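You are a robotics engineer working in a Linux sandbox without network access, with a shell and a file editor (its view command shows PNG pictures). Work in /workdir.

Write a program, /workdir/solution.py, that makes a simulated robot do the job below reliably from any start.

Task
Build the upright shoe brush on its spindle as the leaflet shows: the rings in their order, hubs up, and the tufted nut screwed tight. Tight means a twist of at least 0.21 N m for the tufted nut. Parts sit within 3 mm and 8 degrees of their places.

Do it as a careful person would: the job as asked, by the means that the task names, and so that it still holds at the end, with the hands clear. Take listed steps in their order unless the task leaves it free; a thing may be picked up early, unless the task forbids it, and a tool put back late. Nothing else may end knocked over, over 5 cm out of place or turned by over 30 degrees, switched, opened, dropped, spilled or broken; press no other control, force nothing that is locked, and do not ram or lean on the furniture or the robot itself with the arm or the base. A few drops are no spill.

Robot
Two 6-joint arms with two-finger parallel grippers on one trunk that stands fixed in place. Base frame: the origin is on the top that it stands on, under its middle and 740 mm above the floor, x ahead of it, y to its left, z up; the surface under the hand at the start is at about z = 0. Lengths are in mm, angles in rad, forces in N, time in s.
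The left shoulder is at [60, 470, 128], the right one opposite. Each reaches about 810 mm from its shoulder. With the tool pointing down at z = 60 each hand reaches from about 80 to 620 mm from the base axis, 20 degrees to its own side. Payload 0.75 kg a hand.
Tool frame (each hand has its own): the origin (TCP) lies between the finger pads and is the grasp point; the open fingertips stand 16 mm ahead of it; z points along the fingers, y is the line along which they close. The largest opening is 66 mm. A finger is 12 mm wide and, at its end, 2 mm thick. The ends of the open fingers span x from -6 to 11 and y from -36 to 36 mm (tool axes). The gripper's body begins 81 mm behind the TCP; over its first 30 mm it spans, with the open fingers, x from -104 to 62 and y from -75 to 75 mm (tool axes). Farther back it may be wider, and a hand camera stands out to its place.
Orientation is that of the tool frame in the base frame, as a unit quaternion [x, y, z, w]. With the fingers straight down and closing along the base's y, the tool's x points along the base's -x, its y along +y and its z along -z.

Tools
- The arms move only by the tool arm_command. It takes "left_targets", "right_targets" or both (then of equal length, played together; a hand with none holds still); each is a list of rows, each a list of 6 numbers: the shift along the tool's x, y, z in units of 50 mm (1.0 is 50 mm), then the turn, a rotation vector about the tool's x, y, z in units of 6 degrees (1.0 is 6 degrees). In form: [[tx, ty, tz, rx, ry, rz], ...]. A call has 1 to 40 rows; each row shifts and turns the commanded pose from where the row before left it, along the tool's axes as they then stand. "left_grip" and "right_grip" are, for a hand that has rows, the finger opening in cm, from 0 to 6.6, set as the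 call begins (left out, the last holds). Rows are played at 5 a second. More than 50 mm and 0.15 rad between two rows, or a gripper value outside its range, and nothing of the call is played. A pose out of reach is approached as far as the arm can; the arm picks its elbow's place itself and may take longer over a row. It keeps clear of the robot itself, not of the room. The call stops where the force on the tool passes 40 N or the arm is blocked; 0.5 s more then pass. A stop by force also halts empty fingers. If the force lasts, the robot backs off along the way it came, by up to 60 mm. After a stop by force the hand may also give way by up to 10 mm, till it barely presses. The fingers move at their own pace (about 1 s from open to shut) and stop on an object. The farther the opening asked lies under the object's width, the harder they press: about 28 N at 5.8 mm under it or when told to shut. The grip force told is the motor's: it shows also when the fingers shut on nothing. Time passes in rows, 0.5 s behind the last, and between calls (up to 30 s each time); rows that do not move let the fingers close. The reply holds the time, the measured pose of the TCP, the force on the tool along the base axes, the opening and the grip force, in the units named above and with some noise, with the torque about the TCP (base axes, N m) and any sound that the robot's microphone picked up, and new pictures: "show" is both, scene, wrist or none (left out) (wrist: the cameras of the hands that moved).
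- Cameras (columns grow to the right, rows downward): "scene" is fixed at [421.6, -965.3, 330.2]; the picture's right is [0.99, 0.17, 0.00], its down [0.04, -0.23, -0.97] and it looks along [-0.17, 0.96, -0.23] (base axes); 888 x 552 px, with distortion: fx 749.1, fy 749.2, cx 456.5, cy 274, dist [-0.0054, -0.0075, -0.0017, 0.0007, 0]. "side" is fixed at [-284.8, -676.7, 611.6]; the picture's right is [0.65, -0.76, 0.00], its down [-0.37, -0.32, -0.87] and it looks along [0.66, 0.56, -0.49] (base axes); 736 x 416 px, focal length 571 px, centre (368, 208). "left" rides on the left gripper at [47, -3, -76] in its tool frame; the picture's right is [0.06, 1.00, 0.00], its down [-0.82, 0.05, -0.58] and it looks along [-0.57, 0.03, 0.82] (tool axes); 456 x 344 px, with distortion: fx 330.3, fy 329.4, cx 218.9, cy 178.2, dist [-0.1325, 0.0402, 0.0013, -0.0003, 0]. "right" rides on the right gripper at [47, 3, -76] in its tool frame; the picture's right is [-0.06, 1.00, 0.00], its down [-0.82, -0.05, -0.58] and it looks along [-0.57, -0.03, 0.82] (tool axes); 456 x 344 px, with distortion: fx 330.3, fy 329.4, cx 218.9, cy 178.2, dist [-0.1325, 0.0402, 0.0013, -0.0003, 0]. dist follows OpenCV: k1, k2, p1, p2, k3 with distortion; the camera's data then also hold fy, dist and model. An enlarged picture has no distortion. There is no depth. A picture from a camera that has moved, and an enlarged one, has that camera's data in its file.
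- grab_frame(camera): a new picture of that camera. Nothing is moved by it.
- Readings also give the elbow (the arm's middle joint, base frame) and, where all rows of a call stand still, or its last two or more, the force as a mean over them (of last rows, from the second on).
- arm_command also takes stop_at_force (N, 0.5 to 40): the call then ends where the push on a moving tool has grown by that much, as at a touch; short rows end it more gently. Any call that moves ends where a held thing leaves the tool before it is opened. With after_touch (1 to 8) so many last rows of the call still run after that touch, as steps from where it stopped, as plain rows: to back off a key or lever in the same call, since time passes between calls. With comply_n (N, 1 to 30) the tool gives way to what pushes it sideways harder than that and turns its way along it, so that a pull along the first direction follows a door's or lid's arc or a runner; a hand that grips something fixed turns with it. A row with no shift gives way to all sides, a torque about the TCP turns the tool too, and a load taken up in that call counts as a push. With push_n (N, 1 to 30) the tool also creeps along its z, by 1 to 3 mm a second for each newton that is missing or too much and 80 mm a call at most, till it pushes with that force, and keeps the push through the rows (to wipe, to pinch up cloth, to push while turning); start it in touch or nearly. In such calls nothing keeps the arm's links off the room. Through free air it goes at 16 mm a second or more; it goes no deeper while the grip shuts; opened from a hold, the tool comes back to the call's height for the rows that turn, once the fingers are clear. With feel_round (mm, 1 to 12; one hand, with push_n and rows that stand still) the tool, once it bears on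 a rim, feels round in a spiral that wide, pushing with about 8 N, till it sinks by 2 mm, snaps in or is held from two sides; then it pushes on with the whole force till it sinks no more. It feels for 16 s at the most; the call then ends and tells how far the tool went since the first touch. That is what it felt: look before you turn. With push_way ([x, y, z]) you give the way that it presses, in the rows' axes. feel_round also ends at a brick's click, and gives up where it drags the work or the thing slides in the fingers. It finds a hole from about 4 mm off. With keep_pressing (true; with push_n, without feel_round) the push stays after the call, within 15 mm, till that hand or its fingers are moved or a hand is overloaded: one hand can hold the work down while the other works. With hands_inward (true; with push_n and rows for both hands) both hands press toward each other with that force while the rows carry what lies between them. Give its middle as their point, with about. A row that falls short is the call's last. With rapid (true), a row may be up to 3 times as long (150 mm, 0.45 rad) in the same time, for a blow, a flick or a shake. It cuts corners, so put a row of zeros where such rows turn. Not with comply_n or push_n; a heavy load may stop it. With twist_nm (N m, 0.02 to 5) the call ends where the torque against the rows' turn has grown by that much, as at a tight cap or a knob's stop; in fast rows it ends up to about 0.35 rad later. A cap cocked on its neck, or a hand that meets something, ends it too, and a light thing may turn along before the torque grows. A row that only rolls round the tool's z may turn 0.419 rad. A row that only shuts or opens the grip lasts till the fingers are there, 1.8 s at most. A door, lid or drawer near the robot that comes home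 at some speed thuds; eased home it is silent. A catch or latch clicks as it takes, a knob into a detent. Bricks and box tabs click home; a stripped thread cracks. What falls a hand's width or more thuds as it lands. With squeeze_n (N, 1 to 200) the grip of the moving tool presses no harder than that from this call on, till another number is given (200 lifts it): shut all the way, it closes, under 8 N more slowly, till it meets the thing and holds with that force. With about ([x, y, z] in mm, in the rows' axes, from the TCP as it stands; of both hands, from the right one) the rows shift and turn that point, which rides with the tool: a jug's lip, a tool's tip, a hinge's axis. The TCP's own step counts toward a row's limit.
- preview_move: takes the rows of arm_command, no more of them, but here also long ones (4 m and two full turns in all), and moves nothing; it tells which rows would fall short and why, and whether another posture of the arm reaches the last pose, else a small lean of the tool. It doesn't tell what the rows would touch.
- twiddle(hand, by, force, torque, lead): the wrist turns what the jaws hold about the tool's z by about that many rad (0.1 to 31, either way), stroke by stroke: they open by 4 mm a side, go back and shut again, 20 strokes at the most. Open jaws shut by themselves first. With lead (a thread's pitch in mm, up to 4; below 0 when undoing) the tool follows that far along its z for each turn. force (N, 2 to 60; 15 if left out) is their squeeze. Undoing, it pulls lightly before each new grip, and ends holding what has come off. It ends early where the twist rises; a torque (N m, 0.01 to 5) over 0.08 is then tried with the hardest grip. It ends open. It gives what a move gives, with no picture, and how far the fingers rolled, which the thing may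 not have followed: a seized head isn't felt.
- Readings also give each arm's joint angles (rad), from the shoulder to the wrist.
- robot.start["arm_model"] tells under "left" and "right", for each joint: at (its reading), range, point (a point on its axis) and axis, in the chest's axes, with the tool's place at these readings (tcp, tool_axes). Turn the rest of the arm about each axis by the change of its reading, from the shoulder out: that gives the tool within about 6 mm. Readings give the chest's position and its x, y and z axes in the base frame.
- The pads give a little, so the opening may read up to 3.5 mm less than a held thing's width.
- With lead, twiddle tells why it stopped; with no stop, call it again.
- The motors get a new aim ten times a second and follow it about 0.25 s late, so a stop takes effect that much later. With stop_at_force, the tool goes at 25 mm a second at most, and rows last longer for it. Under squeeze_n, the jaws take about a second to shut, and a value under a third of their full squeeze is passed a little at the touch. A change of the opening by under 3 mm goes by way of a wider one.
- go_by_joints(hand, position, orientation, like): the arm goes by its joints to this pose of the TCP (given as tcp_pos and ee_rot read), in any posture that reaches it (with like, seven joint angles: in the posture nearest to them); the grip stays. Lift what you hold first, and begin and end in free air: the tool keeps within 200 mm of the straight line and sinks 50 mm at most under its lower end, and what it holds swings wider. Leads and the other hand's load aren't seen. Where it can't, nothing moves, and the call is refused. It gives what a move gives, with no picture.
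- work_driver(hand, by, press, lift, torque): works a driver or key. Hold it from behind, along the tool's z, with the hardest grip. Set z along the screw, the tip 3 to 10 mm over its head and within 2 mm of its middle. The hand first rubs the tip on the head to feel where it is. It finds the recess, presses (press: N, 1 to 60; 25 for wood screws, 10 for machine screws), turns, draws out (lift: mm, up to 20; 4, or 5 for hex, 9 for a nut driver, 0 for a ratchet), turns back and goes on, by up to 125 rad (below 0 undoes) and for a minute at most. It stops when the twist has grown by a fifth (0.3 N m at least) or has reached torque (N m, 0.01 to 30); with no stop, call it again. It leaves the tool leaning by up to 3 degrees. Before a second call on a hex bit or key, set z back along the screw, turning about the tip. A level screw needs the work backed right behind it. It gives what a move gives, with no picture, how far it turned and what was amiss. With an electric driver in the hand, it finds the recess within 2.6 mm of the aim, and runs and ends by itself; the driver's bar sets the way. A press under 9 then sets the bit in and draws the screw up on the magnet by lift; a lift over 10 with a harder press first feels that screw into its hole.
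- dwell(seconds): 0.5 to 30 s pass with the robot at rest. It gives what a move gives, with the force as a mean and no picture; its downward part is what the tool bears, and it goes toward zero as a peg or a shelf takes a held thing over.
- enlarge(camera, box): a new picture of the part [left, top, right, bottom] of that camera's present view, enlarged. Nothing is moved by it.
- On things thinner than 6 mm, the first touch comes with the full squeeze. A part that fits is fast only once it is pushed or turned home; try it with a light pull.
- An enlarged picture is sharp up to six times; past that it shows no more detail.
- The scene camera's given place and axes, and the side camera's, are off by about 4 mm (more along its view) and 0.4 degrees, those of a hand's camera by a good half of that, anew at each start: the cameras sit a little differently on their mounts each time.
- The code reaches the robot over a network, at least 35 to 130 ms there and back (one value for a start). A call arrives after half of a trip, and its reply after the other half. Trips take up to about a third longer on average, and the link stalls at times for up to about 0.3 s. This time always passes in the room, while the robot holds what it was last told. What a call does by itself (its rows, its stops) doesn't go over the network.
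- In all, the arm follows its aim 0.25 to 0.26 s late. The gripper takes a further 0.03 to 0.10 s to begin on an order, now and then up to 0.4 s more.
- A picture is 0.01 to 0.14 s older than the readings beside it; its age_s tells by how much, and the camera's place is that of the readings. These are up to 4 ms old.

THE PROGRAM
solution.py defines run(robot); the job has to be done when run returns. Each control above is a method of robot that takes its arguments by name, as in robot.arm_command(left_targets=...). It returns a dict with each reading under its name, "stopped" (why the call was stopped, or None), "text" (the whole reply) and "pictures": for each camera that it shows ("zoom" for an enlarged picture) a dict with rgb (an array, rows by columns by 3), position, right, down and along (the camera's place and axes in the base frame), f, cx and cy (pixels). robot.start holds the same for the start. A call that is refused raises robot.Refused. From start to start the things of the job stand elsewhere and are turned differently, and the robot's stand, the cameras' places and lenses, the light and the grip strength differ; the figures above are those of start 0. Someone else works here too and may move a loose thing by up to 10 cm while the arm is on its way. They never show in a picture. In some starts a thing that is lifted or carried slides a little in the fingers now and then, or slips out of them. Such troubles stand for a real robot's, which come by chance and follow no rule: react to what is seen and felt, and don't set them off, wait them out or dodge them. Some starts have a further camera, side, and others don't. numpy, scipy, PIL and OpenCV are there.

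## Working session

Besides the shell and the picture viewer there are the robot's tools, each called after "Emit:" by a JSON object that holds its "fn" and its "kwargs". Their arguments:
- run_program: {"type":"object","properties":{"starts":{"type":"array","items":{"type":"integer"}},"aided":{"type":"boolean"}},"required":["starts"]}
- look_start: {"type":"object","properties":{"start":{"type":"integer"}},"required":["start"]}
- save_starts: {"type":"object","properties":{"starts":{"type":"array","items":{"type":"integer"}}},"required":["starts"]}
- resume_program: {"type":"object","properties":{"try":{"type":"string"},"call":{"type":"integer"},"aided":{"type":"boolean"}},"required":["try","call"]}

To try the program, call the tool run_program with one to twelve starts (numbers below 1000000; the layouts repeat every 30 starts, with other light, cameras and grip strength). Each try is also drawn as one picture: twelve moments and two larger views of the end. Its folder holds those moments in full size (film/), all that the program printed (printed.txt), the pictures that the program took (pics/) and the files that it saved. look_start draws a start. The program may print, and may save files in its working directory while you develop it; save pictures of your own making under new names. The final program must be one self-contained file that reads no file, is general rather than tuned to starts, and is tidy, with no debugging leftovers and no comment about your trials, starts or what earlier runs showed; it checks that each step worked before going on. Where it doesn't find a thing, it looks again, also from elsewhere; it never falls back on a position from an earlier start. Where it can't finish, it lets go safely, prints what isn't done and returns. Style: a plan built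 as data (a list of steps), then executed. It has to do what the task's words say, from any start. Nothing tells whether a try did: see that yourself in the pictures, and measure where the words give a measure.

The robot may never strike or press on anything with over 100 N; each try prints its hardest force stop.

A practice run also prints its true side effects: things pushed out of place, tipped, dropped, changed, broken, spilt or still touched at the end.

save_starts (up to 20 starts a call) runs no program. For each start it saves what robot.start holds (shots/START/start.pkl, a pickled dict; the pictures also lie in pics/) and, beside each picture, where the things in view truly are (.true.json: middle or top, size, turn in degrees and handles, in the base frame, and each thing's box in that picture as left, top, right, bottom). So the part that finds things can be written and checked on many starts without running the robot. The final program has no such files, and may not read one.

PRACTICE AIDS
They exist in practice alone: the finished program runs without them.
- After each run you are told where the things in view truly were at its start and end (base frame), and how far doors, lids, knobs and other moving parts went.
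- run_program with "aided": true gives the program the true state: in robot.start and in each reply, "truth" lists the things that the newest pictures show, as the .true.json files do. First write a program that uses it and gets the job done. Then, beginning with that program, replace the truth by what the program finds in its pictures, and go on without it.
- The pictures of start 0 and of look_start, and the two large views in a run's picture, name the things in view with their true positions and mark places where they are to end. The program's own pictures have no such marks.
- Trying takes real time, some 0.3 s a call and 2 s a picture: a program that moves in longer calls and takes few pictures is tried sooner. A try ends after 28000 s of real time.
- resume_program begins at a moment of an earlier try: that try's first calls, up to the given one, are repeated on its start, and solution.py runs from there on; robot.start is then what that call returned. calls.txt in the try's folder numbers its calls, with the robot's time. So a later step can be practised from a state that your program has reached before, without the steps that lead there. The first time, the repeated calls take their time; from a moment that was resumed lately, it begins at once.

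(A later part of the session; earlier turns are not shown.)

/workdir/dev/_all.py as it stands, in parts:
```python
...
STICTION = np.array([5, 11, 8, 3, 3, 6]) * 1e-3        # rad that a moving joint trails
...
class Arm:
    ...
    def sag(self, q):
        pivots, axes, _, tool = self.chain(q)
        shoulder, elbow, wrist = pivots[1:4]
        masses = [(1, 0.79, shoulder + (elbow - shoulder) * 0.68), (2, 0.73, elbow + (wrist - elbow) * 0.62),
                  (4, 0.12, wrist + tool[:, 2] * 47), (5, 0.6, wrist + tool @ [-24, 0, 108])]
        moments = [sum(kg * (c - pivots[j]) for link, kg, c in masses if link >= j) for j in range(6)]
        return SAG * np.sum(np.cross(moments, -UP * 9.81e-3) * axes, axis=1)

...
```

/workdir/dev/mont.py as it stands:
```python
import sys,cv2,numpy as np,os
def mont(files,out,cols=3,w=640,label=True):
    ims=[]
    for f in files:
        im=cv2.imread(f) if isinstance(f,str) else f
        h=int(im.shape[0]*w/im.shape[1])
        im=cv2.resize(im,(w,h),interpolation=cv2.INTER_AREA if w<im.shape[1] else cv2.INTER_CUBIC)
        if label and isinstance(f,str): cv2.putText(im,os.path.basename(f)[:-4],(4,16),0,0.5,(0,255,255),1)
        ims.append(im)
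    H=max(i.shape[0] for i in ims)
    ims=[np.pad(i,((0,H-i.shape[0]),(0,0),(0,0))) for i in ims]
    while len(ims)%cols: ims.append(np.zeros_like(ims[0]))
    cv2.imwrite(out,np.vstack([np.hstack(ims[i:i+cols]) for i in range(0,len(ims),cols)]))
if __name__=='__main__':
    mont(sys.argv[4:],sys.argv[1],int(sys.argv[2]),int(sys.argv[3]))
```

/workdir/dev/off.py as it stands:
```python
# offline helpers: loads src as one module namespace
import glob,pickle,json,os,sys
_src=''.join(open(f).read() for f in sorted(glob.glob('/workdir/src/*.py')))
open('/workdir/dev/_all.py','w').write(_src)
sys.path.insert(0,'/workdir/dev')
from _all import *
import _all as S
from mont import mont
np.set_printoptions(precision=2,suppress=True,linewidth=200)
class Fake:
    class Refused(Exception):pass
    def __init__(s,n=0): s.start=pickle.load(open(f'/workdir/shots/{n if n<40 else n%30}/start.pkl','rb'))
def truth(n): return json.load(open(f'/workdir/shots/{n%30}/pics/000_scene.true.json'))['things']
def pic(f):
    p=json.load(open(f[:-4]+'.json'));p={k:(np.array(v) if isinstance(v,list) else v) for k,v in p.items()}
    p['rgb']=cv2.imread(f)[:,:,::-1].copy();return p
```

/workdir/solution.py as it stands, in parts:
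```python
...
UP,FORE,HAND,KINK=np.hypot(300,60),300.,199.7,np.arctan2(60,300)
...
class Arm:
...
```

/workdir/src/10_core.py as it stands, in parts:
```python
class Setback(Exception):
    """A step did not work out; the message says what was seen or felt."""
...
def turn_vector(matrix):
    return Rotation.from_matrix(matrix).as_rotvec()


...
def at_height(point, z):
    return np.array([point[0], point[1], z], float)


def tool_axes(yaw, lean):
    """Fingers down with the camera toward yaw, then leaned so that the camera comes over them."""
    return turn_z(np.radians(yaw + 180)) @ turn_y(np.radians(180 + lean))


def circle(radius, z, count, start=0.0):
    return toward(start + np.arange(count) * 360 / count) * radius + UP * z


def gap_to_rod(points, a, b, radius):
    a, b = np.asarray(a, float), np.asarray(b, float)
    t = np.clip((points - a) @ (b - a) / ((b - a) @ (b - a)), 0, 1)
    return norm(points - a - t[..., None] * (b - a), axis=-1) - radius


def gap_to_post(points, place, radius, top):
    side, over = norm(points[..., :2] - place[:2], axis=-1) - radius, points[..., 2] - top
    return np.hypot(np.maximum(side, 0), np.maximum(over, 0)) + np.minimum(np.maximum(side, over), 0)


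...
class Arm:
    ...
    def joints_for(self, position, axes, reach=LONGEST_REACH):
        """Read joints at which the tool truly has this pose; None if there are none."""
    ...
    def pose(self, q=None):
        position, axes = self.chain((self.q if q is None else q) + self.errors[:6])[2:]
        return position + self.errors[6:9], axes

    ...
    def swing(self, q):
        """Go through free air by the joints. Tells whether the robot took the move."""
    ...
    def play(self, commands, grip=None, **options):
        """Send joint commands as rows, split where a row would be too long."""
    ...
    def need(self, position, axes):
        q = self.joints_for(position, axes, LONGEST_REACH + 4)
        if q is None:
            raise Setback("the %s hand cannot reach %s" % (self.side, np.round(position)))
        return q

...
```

View /workdir/view/a.png

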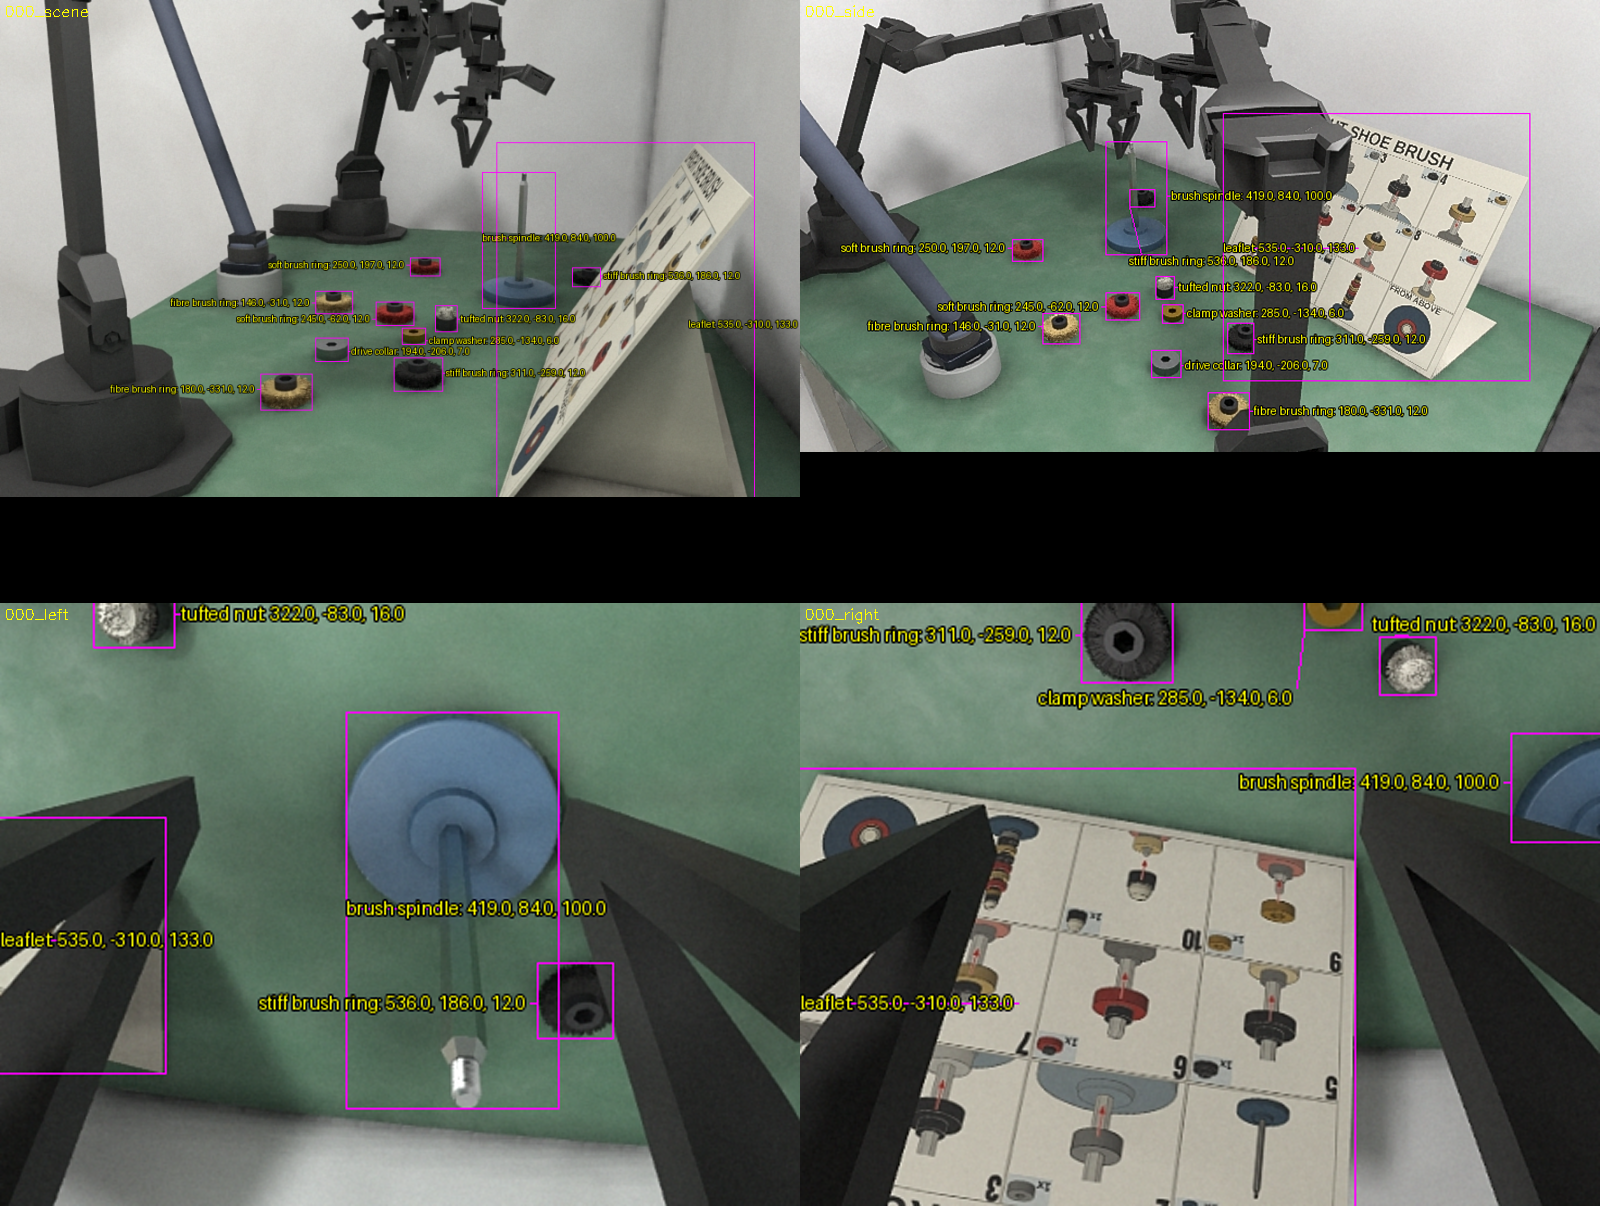

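```bash
cd /workdir && python dev/mont.py view/a.png 3 520 runs/006_start4/pics/0{24,28,30,32}_zoom.png runs/010_start4/pics/0{40,43}_zoom.png; python - <<'E'
import pickle,numpy as np,json
for n in range(0,40,3):
    s=pickle.load(open(f'/workdir/shots/{n}/start.pkl','rb'))
    print(n,s['left_tcp_pos'],np.round(s['left_ee_rot'],2),s['right_tcp_pos'],np.round(s['right_ee_rot'],2),s['pictures']['left']['rgb'].shape,round(s['pictures']['left']['f']), s['chest position'])
print(json.load(open('/workdir/runs/010_start4/pics/040_zoom.json')))
E
```

```text
0 [346.9, 62.1, 220.9] [ 0.    1.    0.01 -0.01] [284.6, -210.1, 318.0] [-0.    1.   -0.01 -0.01] (344, 456, 3) 330 [-0.1, 0.2, 128.0]
3 [308.1, 173.9, 285.6] [ 0.    1.    0.01 -0.01] [349.3, -40.7, 219.6] [-0.    1.   -0.01 -0.01] (344, 456, 3) 330 [-0.2, -0.0, 128.1]
6 [319.6, 150.2, 221.1] [ 0.    1.    0.01 -0.01] [319.8, -149.0, 246.6] [-0.    1.   -0.01 -0.01] (344, 456, 3) 330 [0.0, -0.2, 128.1]
9 [330.1, 124.7, 222.0] [ 0.    1.    0.01 -0.01] [320.2, -147.8, 250.3] [-0.    1.   -0.01 -0.01] (344, 456, 3) 330 [-0.2, -0.1, 128.0]
12 [332.3, 118.8, 222.1] [ 0.    1.    0.01 -0.01] [323.4, -139.1, 222.3] [-0.    1.   -0.01 -0.01] (344, 456, 3) 330 [-0.1, 0.0, 128.0]
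15 [311.8, 166.3, 243.8] [ 0.    1.    0.01 -0.01] [339.8, -90.0, 220.5] [-0.    1.   -0.01 -0.01] (344, 456, 3) 330 [-0.1, -0.1, 128.0]
18 [332.5, 119.8, 260.8] [ 0.    1.    0.01 -0.01] [332.6, -114.6, 221.9] [-0.    1.   -0.01 -0.01] (344, 456, 3) 330 [-0.2, -0.0, 128.1]
21 [289.2, 20.0, 252.0] [ 0.    1.    0.02 -0.01] [275.1, -315.2, 353.3] [-0.    1.   -0.   -0.01] (344, 456, 3) 330 [0.0, -0.1, 128.1]
24 [349.3, 44.6, 220.9] [ 0.    1.    0.01 -0.01] [308.4, -171.6, 245.9] [-0.    1.   -0.01 -0.01] (344, 456, 3) 330 [-0.1, 0.1, 128.0]
27 [346.5, 66.7, 221.1] [ 0.    1.    0.01 -0.01] [276.6, -220.6, 303.5] [-0.    1.   -0.01 -0.01] (344, 456, 3) 330 [0.2, -0.0, 127.9]
30 [334.5, 112.1, 221.9] [ 0.    1.    0.01 -0.01] [285.9, -208.1, 300.7] [-0.    1.   -0.01 -0.01] (344, 456, 3) 330 [-0.1, -0.0, 127.8]
33 [371.2, 270.3, 222.4] [ 0.    1.    0.   -0.01] [341.7, -81.4, 220.2] [-0.    1.   -0.01 -0.01] (344, 456, 3) 330 [-0.0, 0.2, 128.0]
36 [322.6, 144.6, 221.3] [ 0.    1.    0.01 -0.01] [326.4, -134.1, 252.6] [-0.    1.   -0.01 -0.01] (344, 456, 3) 330 [-0.1, -0.1, 128.1]
39 [316.5, 157.0, 222.7] [ 0.    1.    0.01 -0.01] [332.2, -114.8, 222.2] [-0.    1.   -0.01 -0.01] (344, 456, 3) 330 [0.0, 0.1, 128.0]
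{'position': [313.6, 53.7, 329.5], 'right': [-0.9895, 0.1383, 0.0435], 'down': [0.1418, 0.9857, 0.0907], 'along': [-0.0304, 0.0959, -0.9949], 'f': 1129.0, 'cx': 206.5, 'cy': 271.6, 'age_s': 0.024}
```

View /workdir/view/a.png

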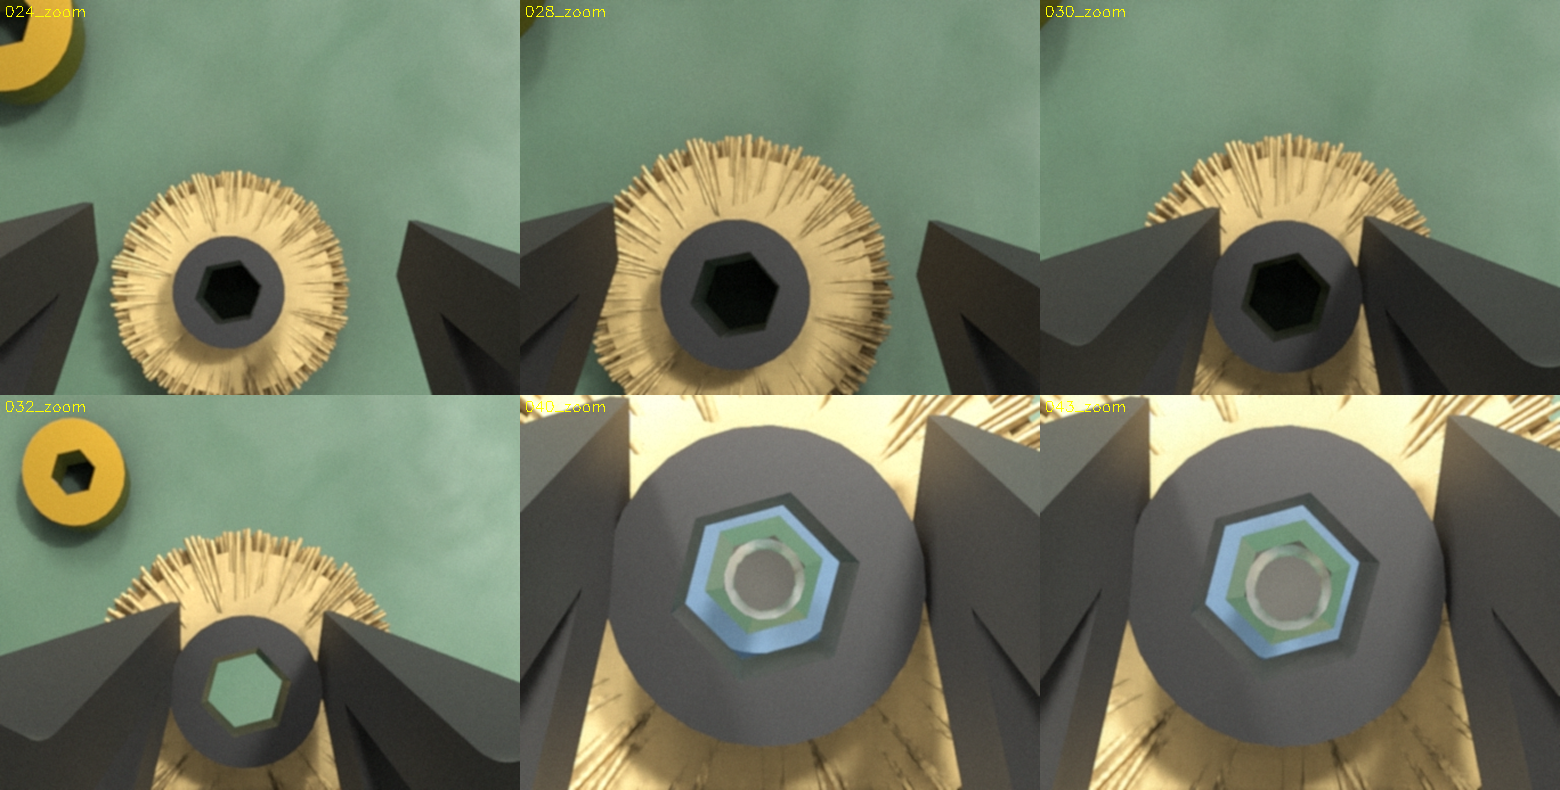

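```bash
cd /workdir && cat > dev/build.sh <<'E'
#!/bin/sh
# dev/build.sh [extra files]: concatenates src/*.py (+ extras) into solution.py
cd /workdir && cat src/*.py "$@" > solution.py && python -c "import ast;ast.parse(open('solution.py').read())" && wc -l solution.py
E
chmod +x dev/build.sh
cat > src/20_room.py <<'E'


# ---------------------------------------------------------------- the room

Kind = namedtuple("Kind", "name radius shoulder height face")   # face: radius of the flat top
SPINDLE = Kind("spindle", 58.0, 19.0, 199.0, 3.0)
COLLAR = Kind("drive collar", 18.5, 14.0, 14.0, 18.5)
STIFF = Kind("stiff ring", 27.0, 13.0, 23.0, 12.0)
FIBRE = Kind("fibre ring", 27.0, 13.0, 23.0, 12.0)
SOFT = Kind("soft ring", 27.0, 13.0, 23.0, 12.0)
WASHER = Kind("clamp washer", 15.0, 11.0, 11.0, 15.0)
NUT = Kind("tufted nut", 15.0, 15.5, 31.0, 15.0)


class Thing:
    """A part or the spindle: the middle of its foot, and the heading of its hexagon's flats."""

    def __init__(self, kind, place):
        self.kind, self.place, self.yaw = kind, at_height(place, 0), None
        self.hold = None                  # its foot and axes in the tool frame, while it is held

    def balls(self):
        foot, axes = self.hold
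        centres = circle(self.kind.radius - 8, 8, 8) @ axes.T + foot
        return np.column_stack([centres, [8.0] * 8])

    def gap(self, points):
        kind = self.kind
        return np.minimum(gap_to_post(points, self.place, kind.radius, kind.shoulder),
                          gap_to_post(points, self.place, max(kind.face, 7), kind.height))


class Room:
    """What stands where, and ways through it."""

    def __init__(self, robot):
        self.arms = [Arm(robot, "left"), Arm(robot, "right")]
        self.things = []                  # those that stand on the table
        self.stack = []                   # those that sit on the spindle
        self.spindle = None
        self.leaflet = None               # middle of its front edge, heading of its back

    def other(self, arm):
        return self.arms[arm is self.arms[0]]

    def clearance(self, arm, q, opening, ignore=(), alone=False):
        """For each row of joints, the gap of each of the arm's balls to the nearest obstacle."""
        centres, radii = arm.balls(q, opening)
        other = self.other(arm)
        gaps = [gap_to_rod(centres, [0, 0, 90], [-200, 0, 600], 22), gap_to_post(centres, UP * 0, 52, 105),
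                gap_to_post(centres, other.shoulder, 85, 170)]
        gaps += [thing.gap(centres) for thing in self.things if thing not in ignore]
        if not alone:
            theirs, their_radii = other.balls(other.q, other.opening)
            gaps.append(np.min(norm(centres[:, :, None] - theirs[0], axis=-1) - their_radii, axis=-1) - 10)
        gaps = np.min(gaps, axis=0)
        gaps[:, :-8] = np.minimum(gaps[:, :-8], gap_to_post(centres[:, :-8], arm.shoulder, 70, 170))
        return gaps - radii

    def free_way(self, arm, ends, margin):
        """Tells whether the joint line through these postures keeps clear."""
        legs = [np.linspace(a, b, int(np.abs(b - a)[:5].max() / 0.04 + abs(b - a)[5] / 0.2) + 2)
                for a, b in zip(ends, ends[1:])]
        q = np.vstack(legs)
        centres, radii = arm.balls(q, arm.opening)
        gaps = np.minimum(self.clearance(arm, q, arm.opening), centres[..., 2] - radii)
        from_ends = [gaps[i] - 2 + 0.15 * norm(centres - centres[i], axis=-1) for i in (0, -1)]
        return np.all(gaps > np.minimum(margin, np.minimum(*from_ends)))

    def find_way(self, arm, goal):
        chance = np.random.default_rng(1)
        for margin in (40, 25, 15):
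            if self.free_way(arm, [arm.q, goal], margin):
                return [goal]
            for spread in np.linspace(0.1, 1, 150):
                shares = [[0.5], [0.1, 0.9], [0.1], [0.9]][chance.integers(4)]
                detour = spread * (np.array([0, -0.7, 0.1, 0, 0.3, 0]) + chance.normal(0, 0.35, 6))
                vias = [np.clip(arm.q + (goal - arm.q) * share + detour, arm.limits[:, 0] + 0.1,
                                arm.limits[:, 1] - 0.1) for share in shares]
                if all(q[2] > 0.5 and q[4] > 0.3 for q in vias) and self.free_way(arm, [arm.q, *vias, goal], margin):
                    return vias + [goal]
        raise Setback("the %s arm has no free way" % arm.side)

    def travel(self, arm, goal, grip=None):
        """Take an arm to a posture, round whatever is in the way."""
        if arm.aim is None:
            arm.swing(arm.q)
        commands, last = [], arm.q
        for via in self.find_way(arm, goal):
            positions, axes = arm.pose(np.linspace(last, via, 21))
            steps = norm(np.diff(positions, axis=0), axis=1) / 46
            turns = norm(turn_vector(axes[:-1].transpose(0, 2, 1) @ axes[1:]), axis=1) / 0.14
            effort = np.r_[0, np.cumsum(np.maximum(steps, turns) + 1e-6)]
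            shares = np.interp(np.linspace(0, effort[-1], int(effort[-1]) + 2)[1:], effort, np.linspace(0, 1, 21))
            arm.lead = STICTION * np.clip((via - last) / 0.01, -1, 1)
            joints = [last + (via - last) * share for share in shares] + [via]
            commands += [q - arm.sag(q) + arm.lead for q in joints]
            last = via
        arm.play(commands[:-1], grip)
        if not arm.stopped and np.abs(arm.q - goal).max() > 0.05:
            arm.swing(goal)
E
cat > dev/x_survey.py <<'E'

import pickle,time
LOG=[]
SURVEY={'left':[(320,300,20),(200,300,20),(280,220,140),(240,100,180),(280,340,180),(240,380,180)],
        'right':[(320,-300,-20),(200,-260,0),(320,-180,-60),(360,-380,-100),(200,-380,-160),(40,-180,-140)]}
def run(robot):
  t0=time.time();print('wall',t0)
  try:
    room=Room(robot)
    for arm in room.arms:
        p,R=arm.pose()
        arm.swing(arm.need(at_height(p,max(p[2]+20,330)),R))
        print(arm.side,arm.pose()[0])
    for arm in room.arms:
        x,y,yaw=SURVEY[arm.side][0]
        room.travel(arm,arm.need(np.array([x,y,320.]),tool_axes(yaw,15)))
    for arm in room.arms:
        for x,y,yaw in SURVEY[arm.side]:
            q=arm.need(np.array([x,y,320.]),tool_axes(yaw,15))
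            room.travel(arm,q)
            pic=robot.grab_frame(camera=arm.side)
            print(arm.side,x,y,yaw,np.round((arm.q-q)*1000),arm.stopped,round(time.time()-t0,1),pic.get('time_s'))
  finally:
    print('wall',time.time())
    pickle.dump({k:v for k,v in robot.start.items() if k!='pictures'},open('start.pkl','wb'))
E
dev/build.sh dev/x_survey.py; cd dev; python - <<'E'
from off import *
import time
exec(open('x_survey.py').read())
for n in range(40):
    rb=Fake(n);room=Room(rb);t=time.time()
    for arm in room.arms:
        p,R=arm.pose();q=arm.joints_for(at_height(p,max(p[2]+20,330)),R,604)
        if q is None: print(n,arm.side,p,'no');continue
        arm.q=q
    for arm in room.arms:
        x,y,yaw=SURVEY[arm.side][0];q=arm.need(np.array([x,y,320.]),tool_axes(yaw,15))
        w=room.find_way(arm,q);arm.q=q
        if len(w)>1:print(n,len(w))
for arm in room.arms:
    for x,y,yaw in SURVEY[arm.side]:
        q=arm.need(np.array([x,y,320.]),tool_axes(yaw,15));print(q,len(room.find_way(arm,q)));arm.q=q
E
```

```text
475 solution.py
0 left [346.9  62.1 220.9] no
2 right [ 330.6 -119.5  222.3] no
3 right [349.3 -40.7 219.6] no
4 right [346.3 -61.2 220.1] no
5 right [282.3 -53.4 273.7] no
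7 right [342.3 -78.8 220.9] no
9 left [330.1 124.7 222. ] no
10 left [334.2 113.5 222. ] no
11 right [341.8 -83.4 241.1] no
12 left [332.3 118.8 222.1] no
13 right [287.1  -7.  219.5] no
15 right [339.8 -90.  220.5] no
16 right [349.1 -41.6 219.5] no
17 right [344.6 -68.4 219.9] no
18 left [332.5 119.8 260.8] no
18 right [ 332.6 -114.6  221.9] no
19 left [285.3  40.2 270.1] no
20 right [348.5 -42.6 221. ] no
21 left [289.14  20.12 251.91] no
22 right [284.4 -32.3 221.2] no
24 left [349.3  44.6 220.9] no
26 right [339.5 -93.6 250.6] no
27 left [346.5  66.7 221.1] no
28 right [285.9 -25.  220.5] no
29 left [339.8  96.5 220.7] no
30 left [334.5 112.1 221.9] no
32 right [ 336.7 -100.8  222.1] no
33 right [341.7 -81.4 220.2] no
34 right [278.5 -72.1 268.7] no
35 right [342.9 -75.3 221.2] no
37 right [344.9 -65.4 220.5] no
39 right [ 332.2 -114.8  222.2] no
[ 0.73 -0.22  1.52 -0.23  1.71 -2.11] 1
[ 1.12 -0.45  1.72 -0.27  1.83 -1.75] 1
[0.83 0.14 1.11 0.04 2.15 0.15] 1
[1.01 0.37 0.76 0.26 2.13 1.14] 1
[ 0.45 -0.16  1.46  0.13  2.07  0.49] 1
[ 0.37 -0.33  1.62  0.11  2.09  0.41] 1
[ 0.73 -0.22  1.52 -0.23  1.71 -2.11] 1
[ 1.17 -0.39  1.68 -0.24  1.75 -2.03] 1
[ 0.96  0.24  0.97 -0.27  2.03 -1.24] 1
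[ 0.43 -0.03  1.32 -0.24  1.99 -1.05] 1
[ 0.52 -0.43  1.7   0.05  2.12  0.19] 1
[ 1.51 -0.08  1.38  0.21  2.02  0.89] 1
```

```bash
cd /workdir && python - <<'E'
s=open('dev/x_survey.py').read()
s=s.replace("""        p,R=arm.pose()
        arm.swing(arm.need(at_height(p,max(p[2]+20,330)),R))
""","""        arm.swing(arm.q+[0,-.3,0,0,.15,0])
""")
open('dev/x_survey.py','w').write(s)
E
dev/build.sh dev/x_survey.py
```

```text
474 solution.py
```

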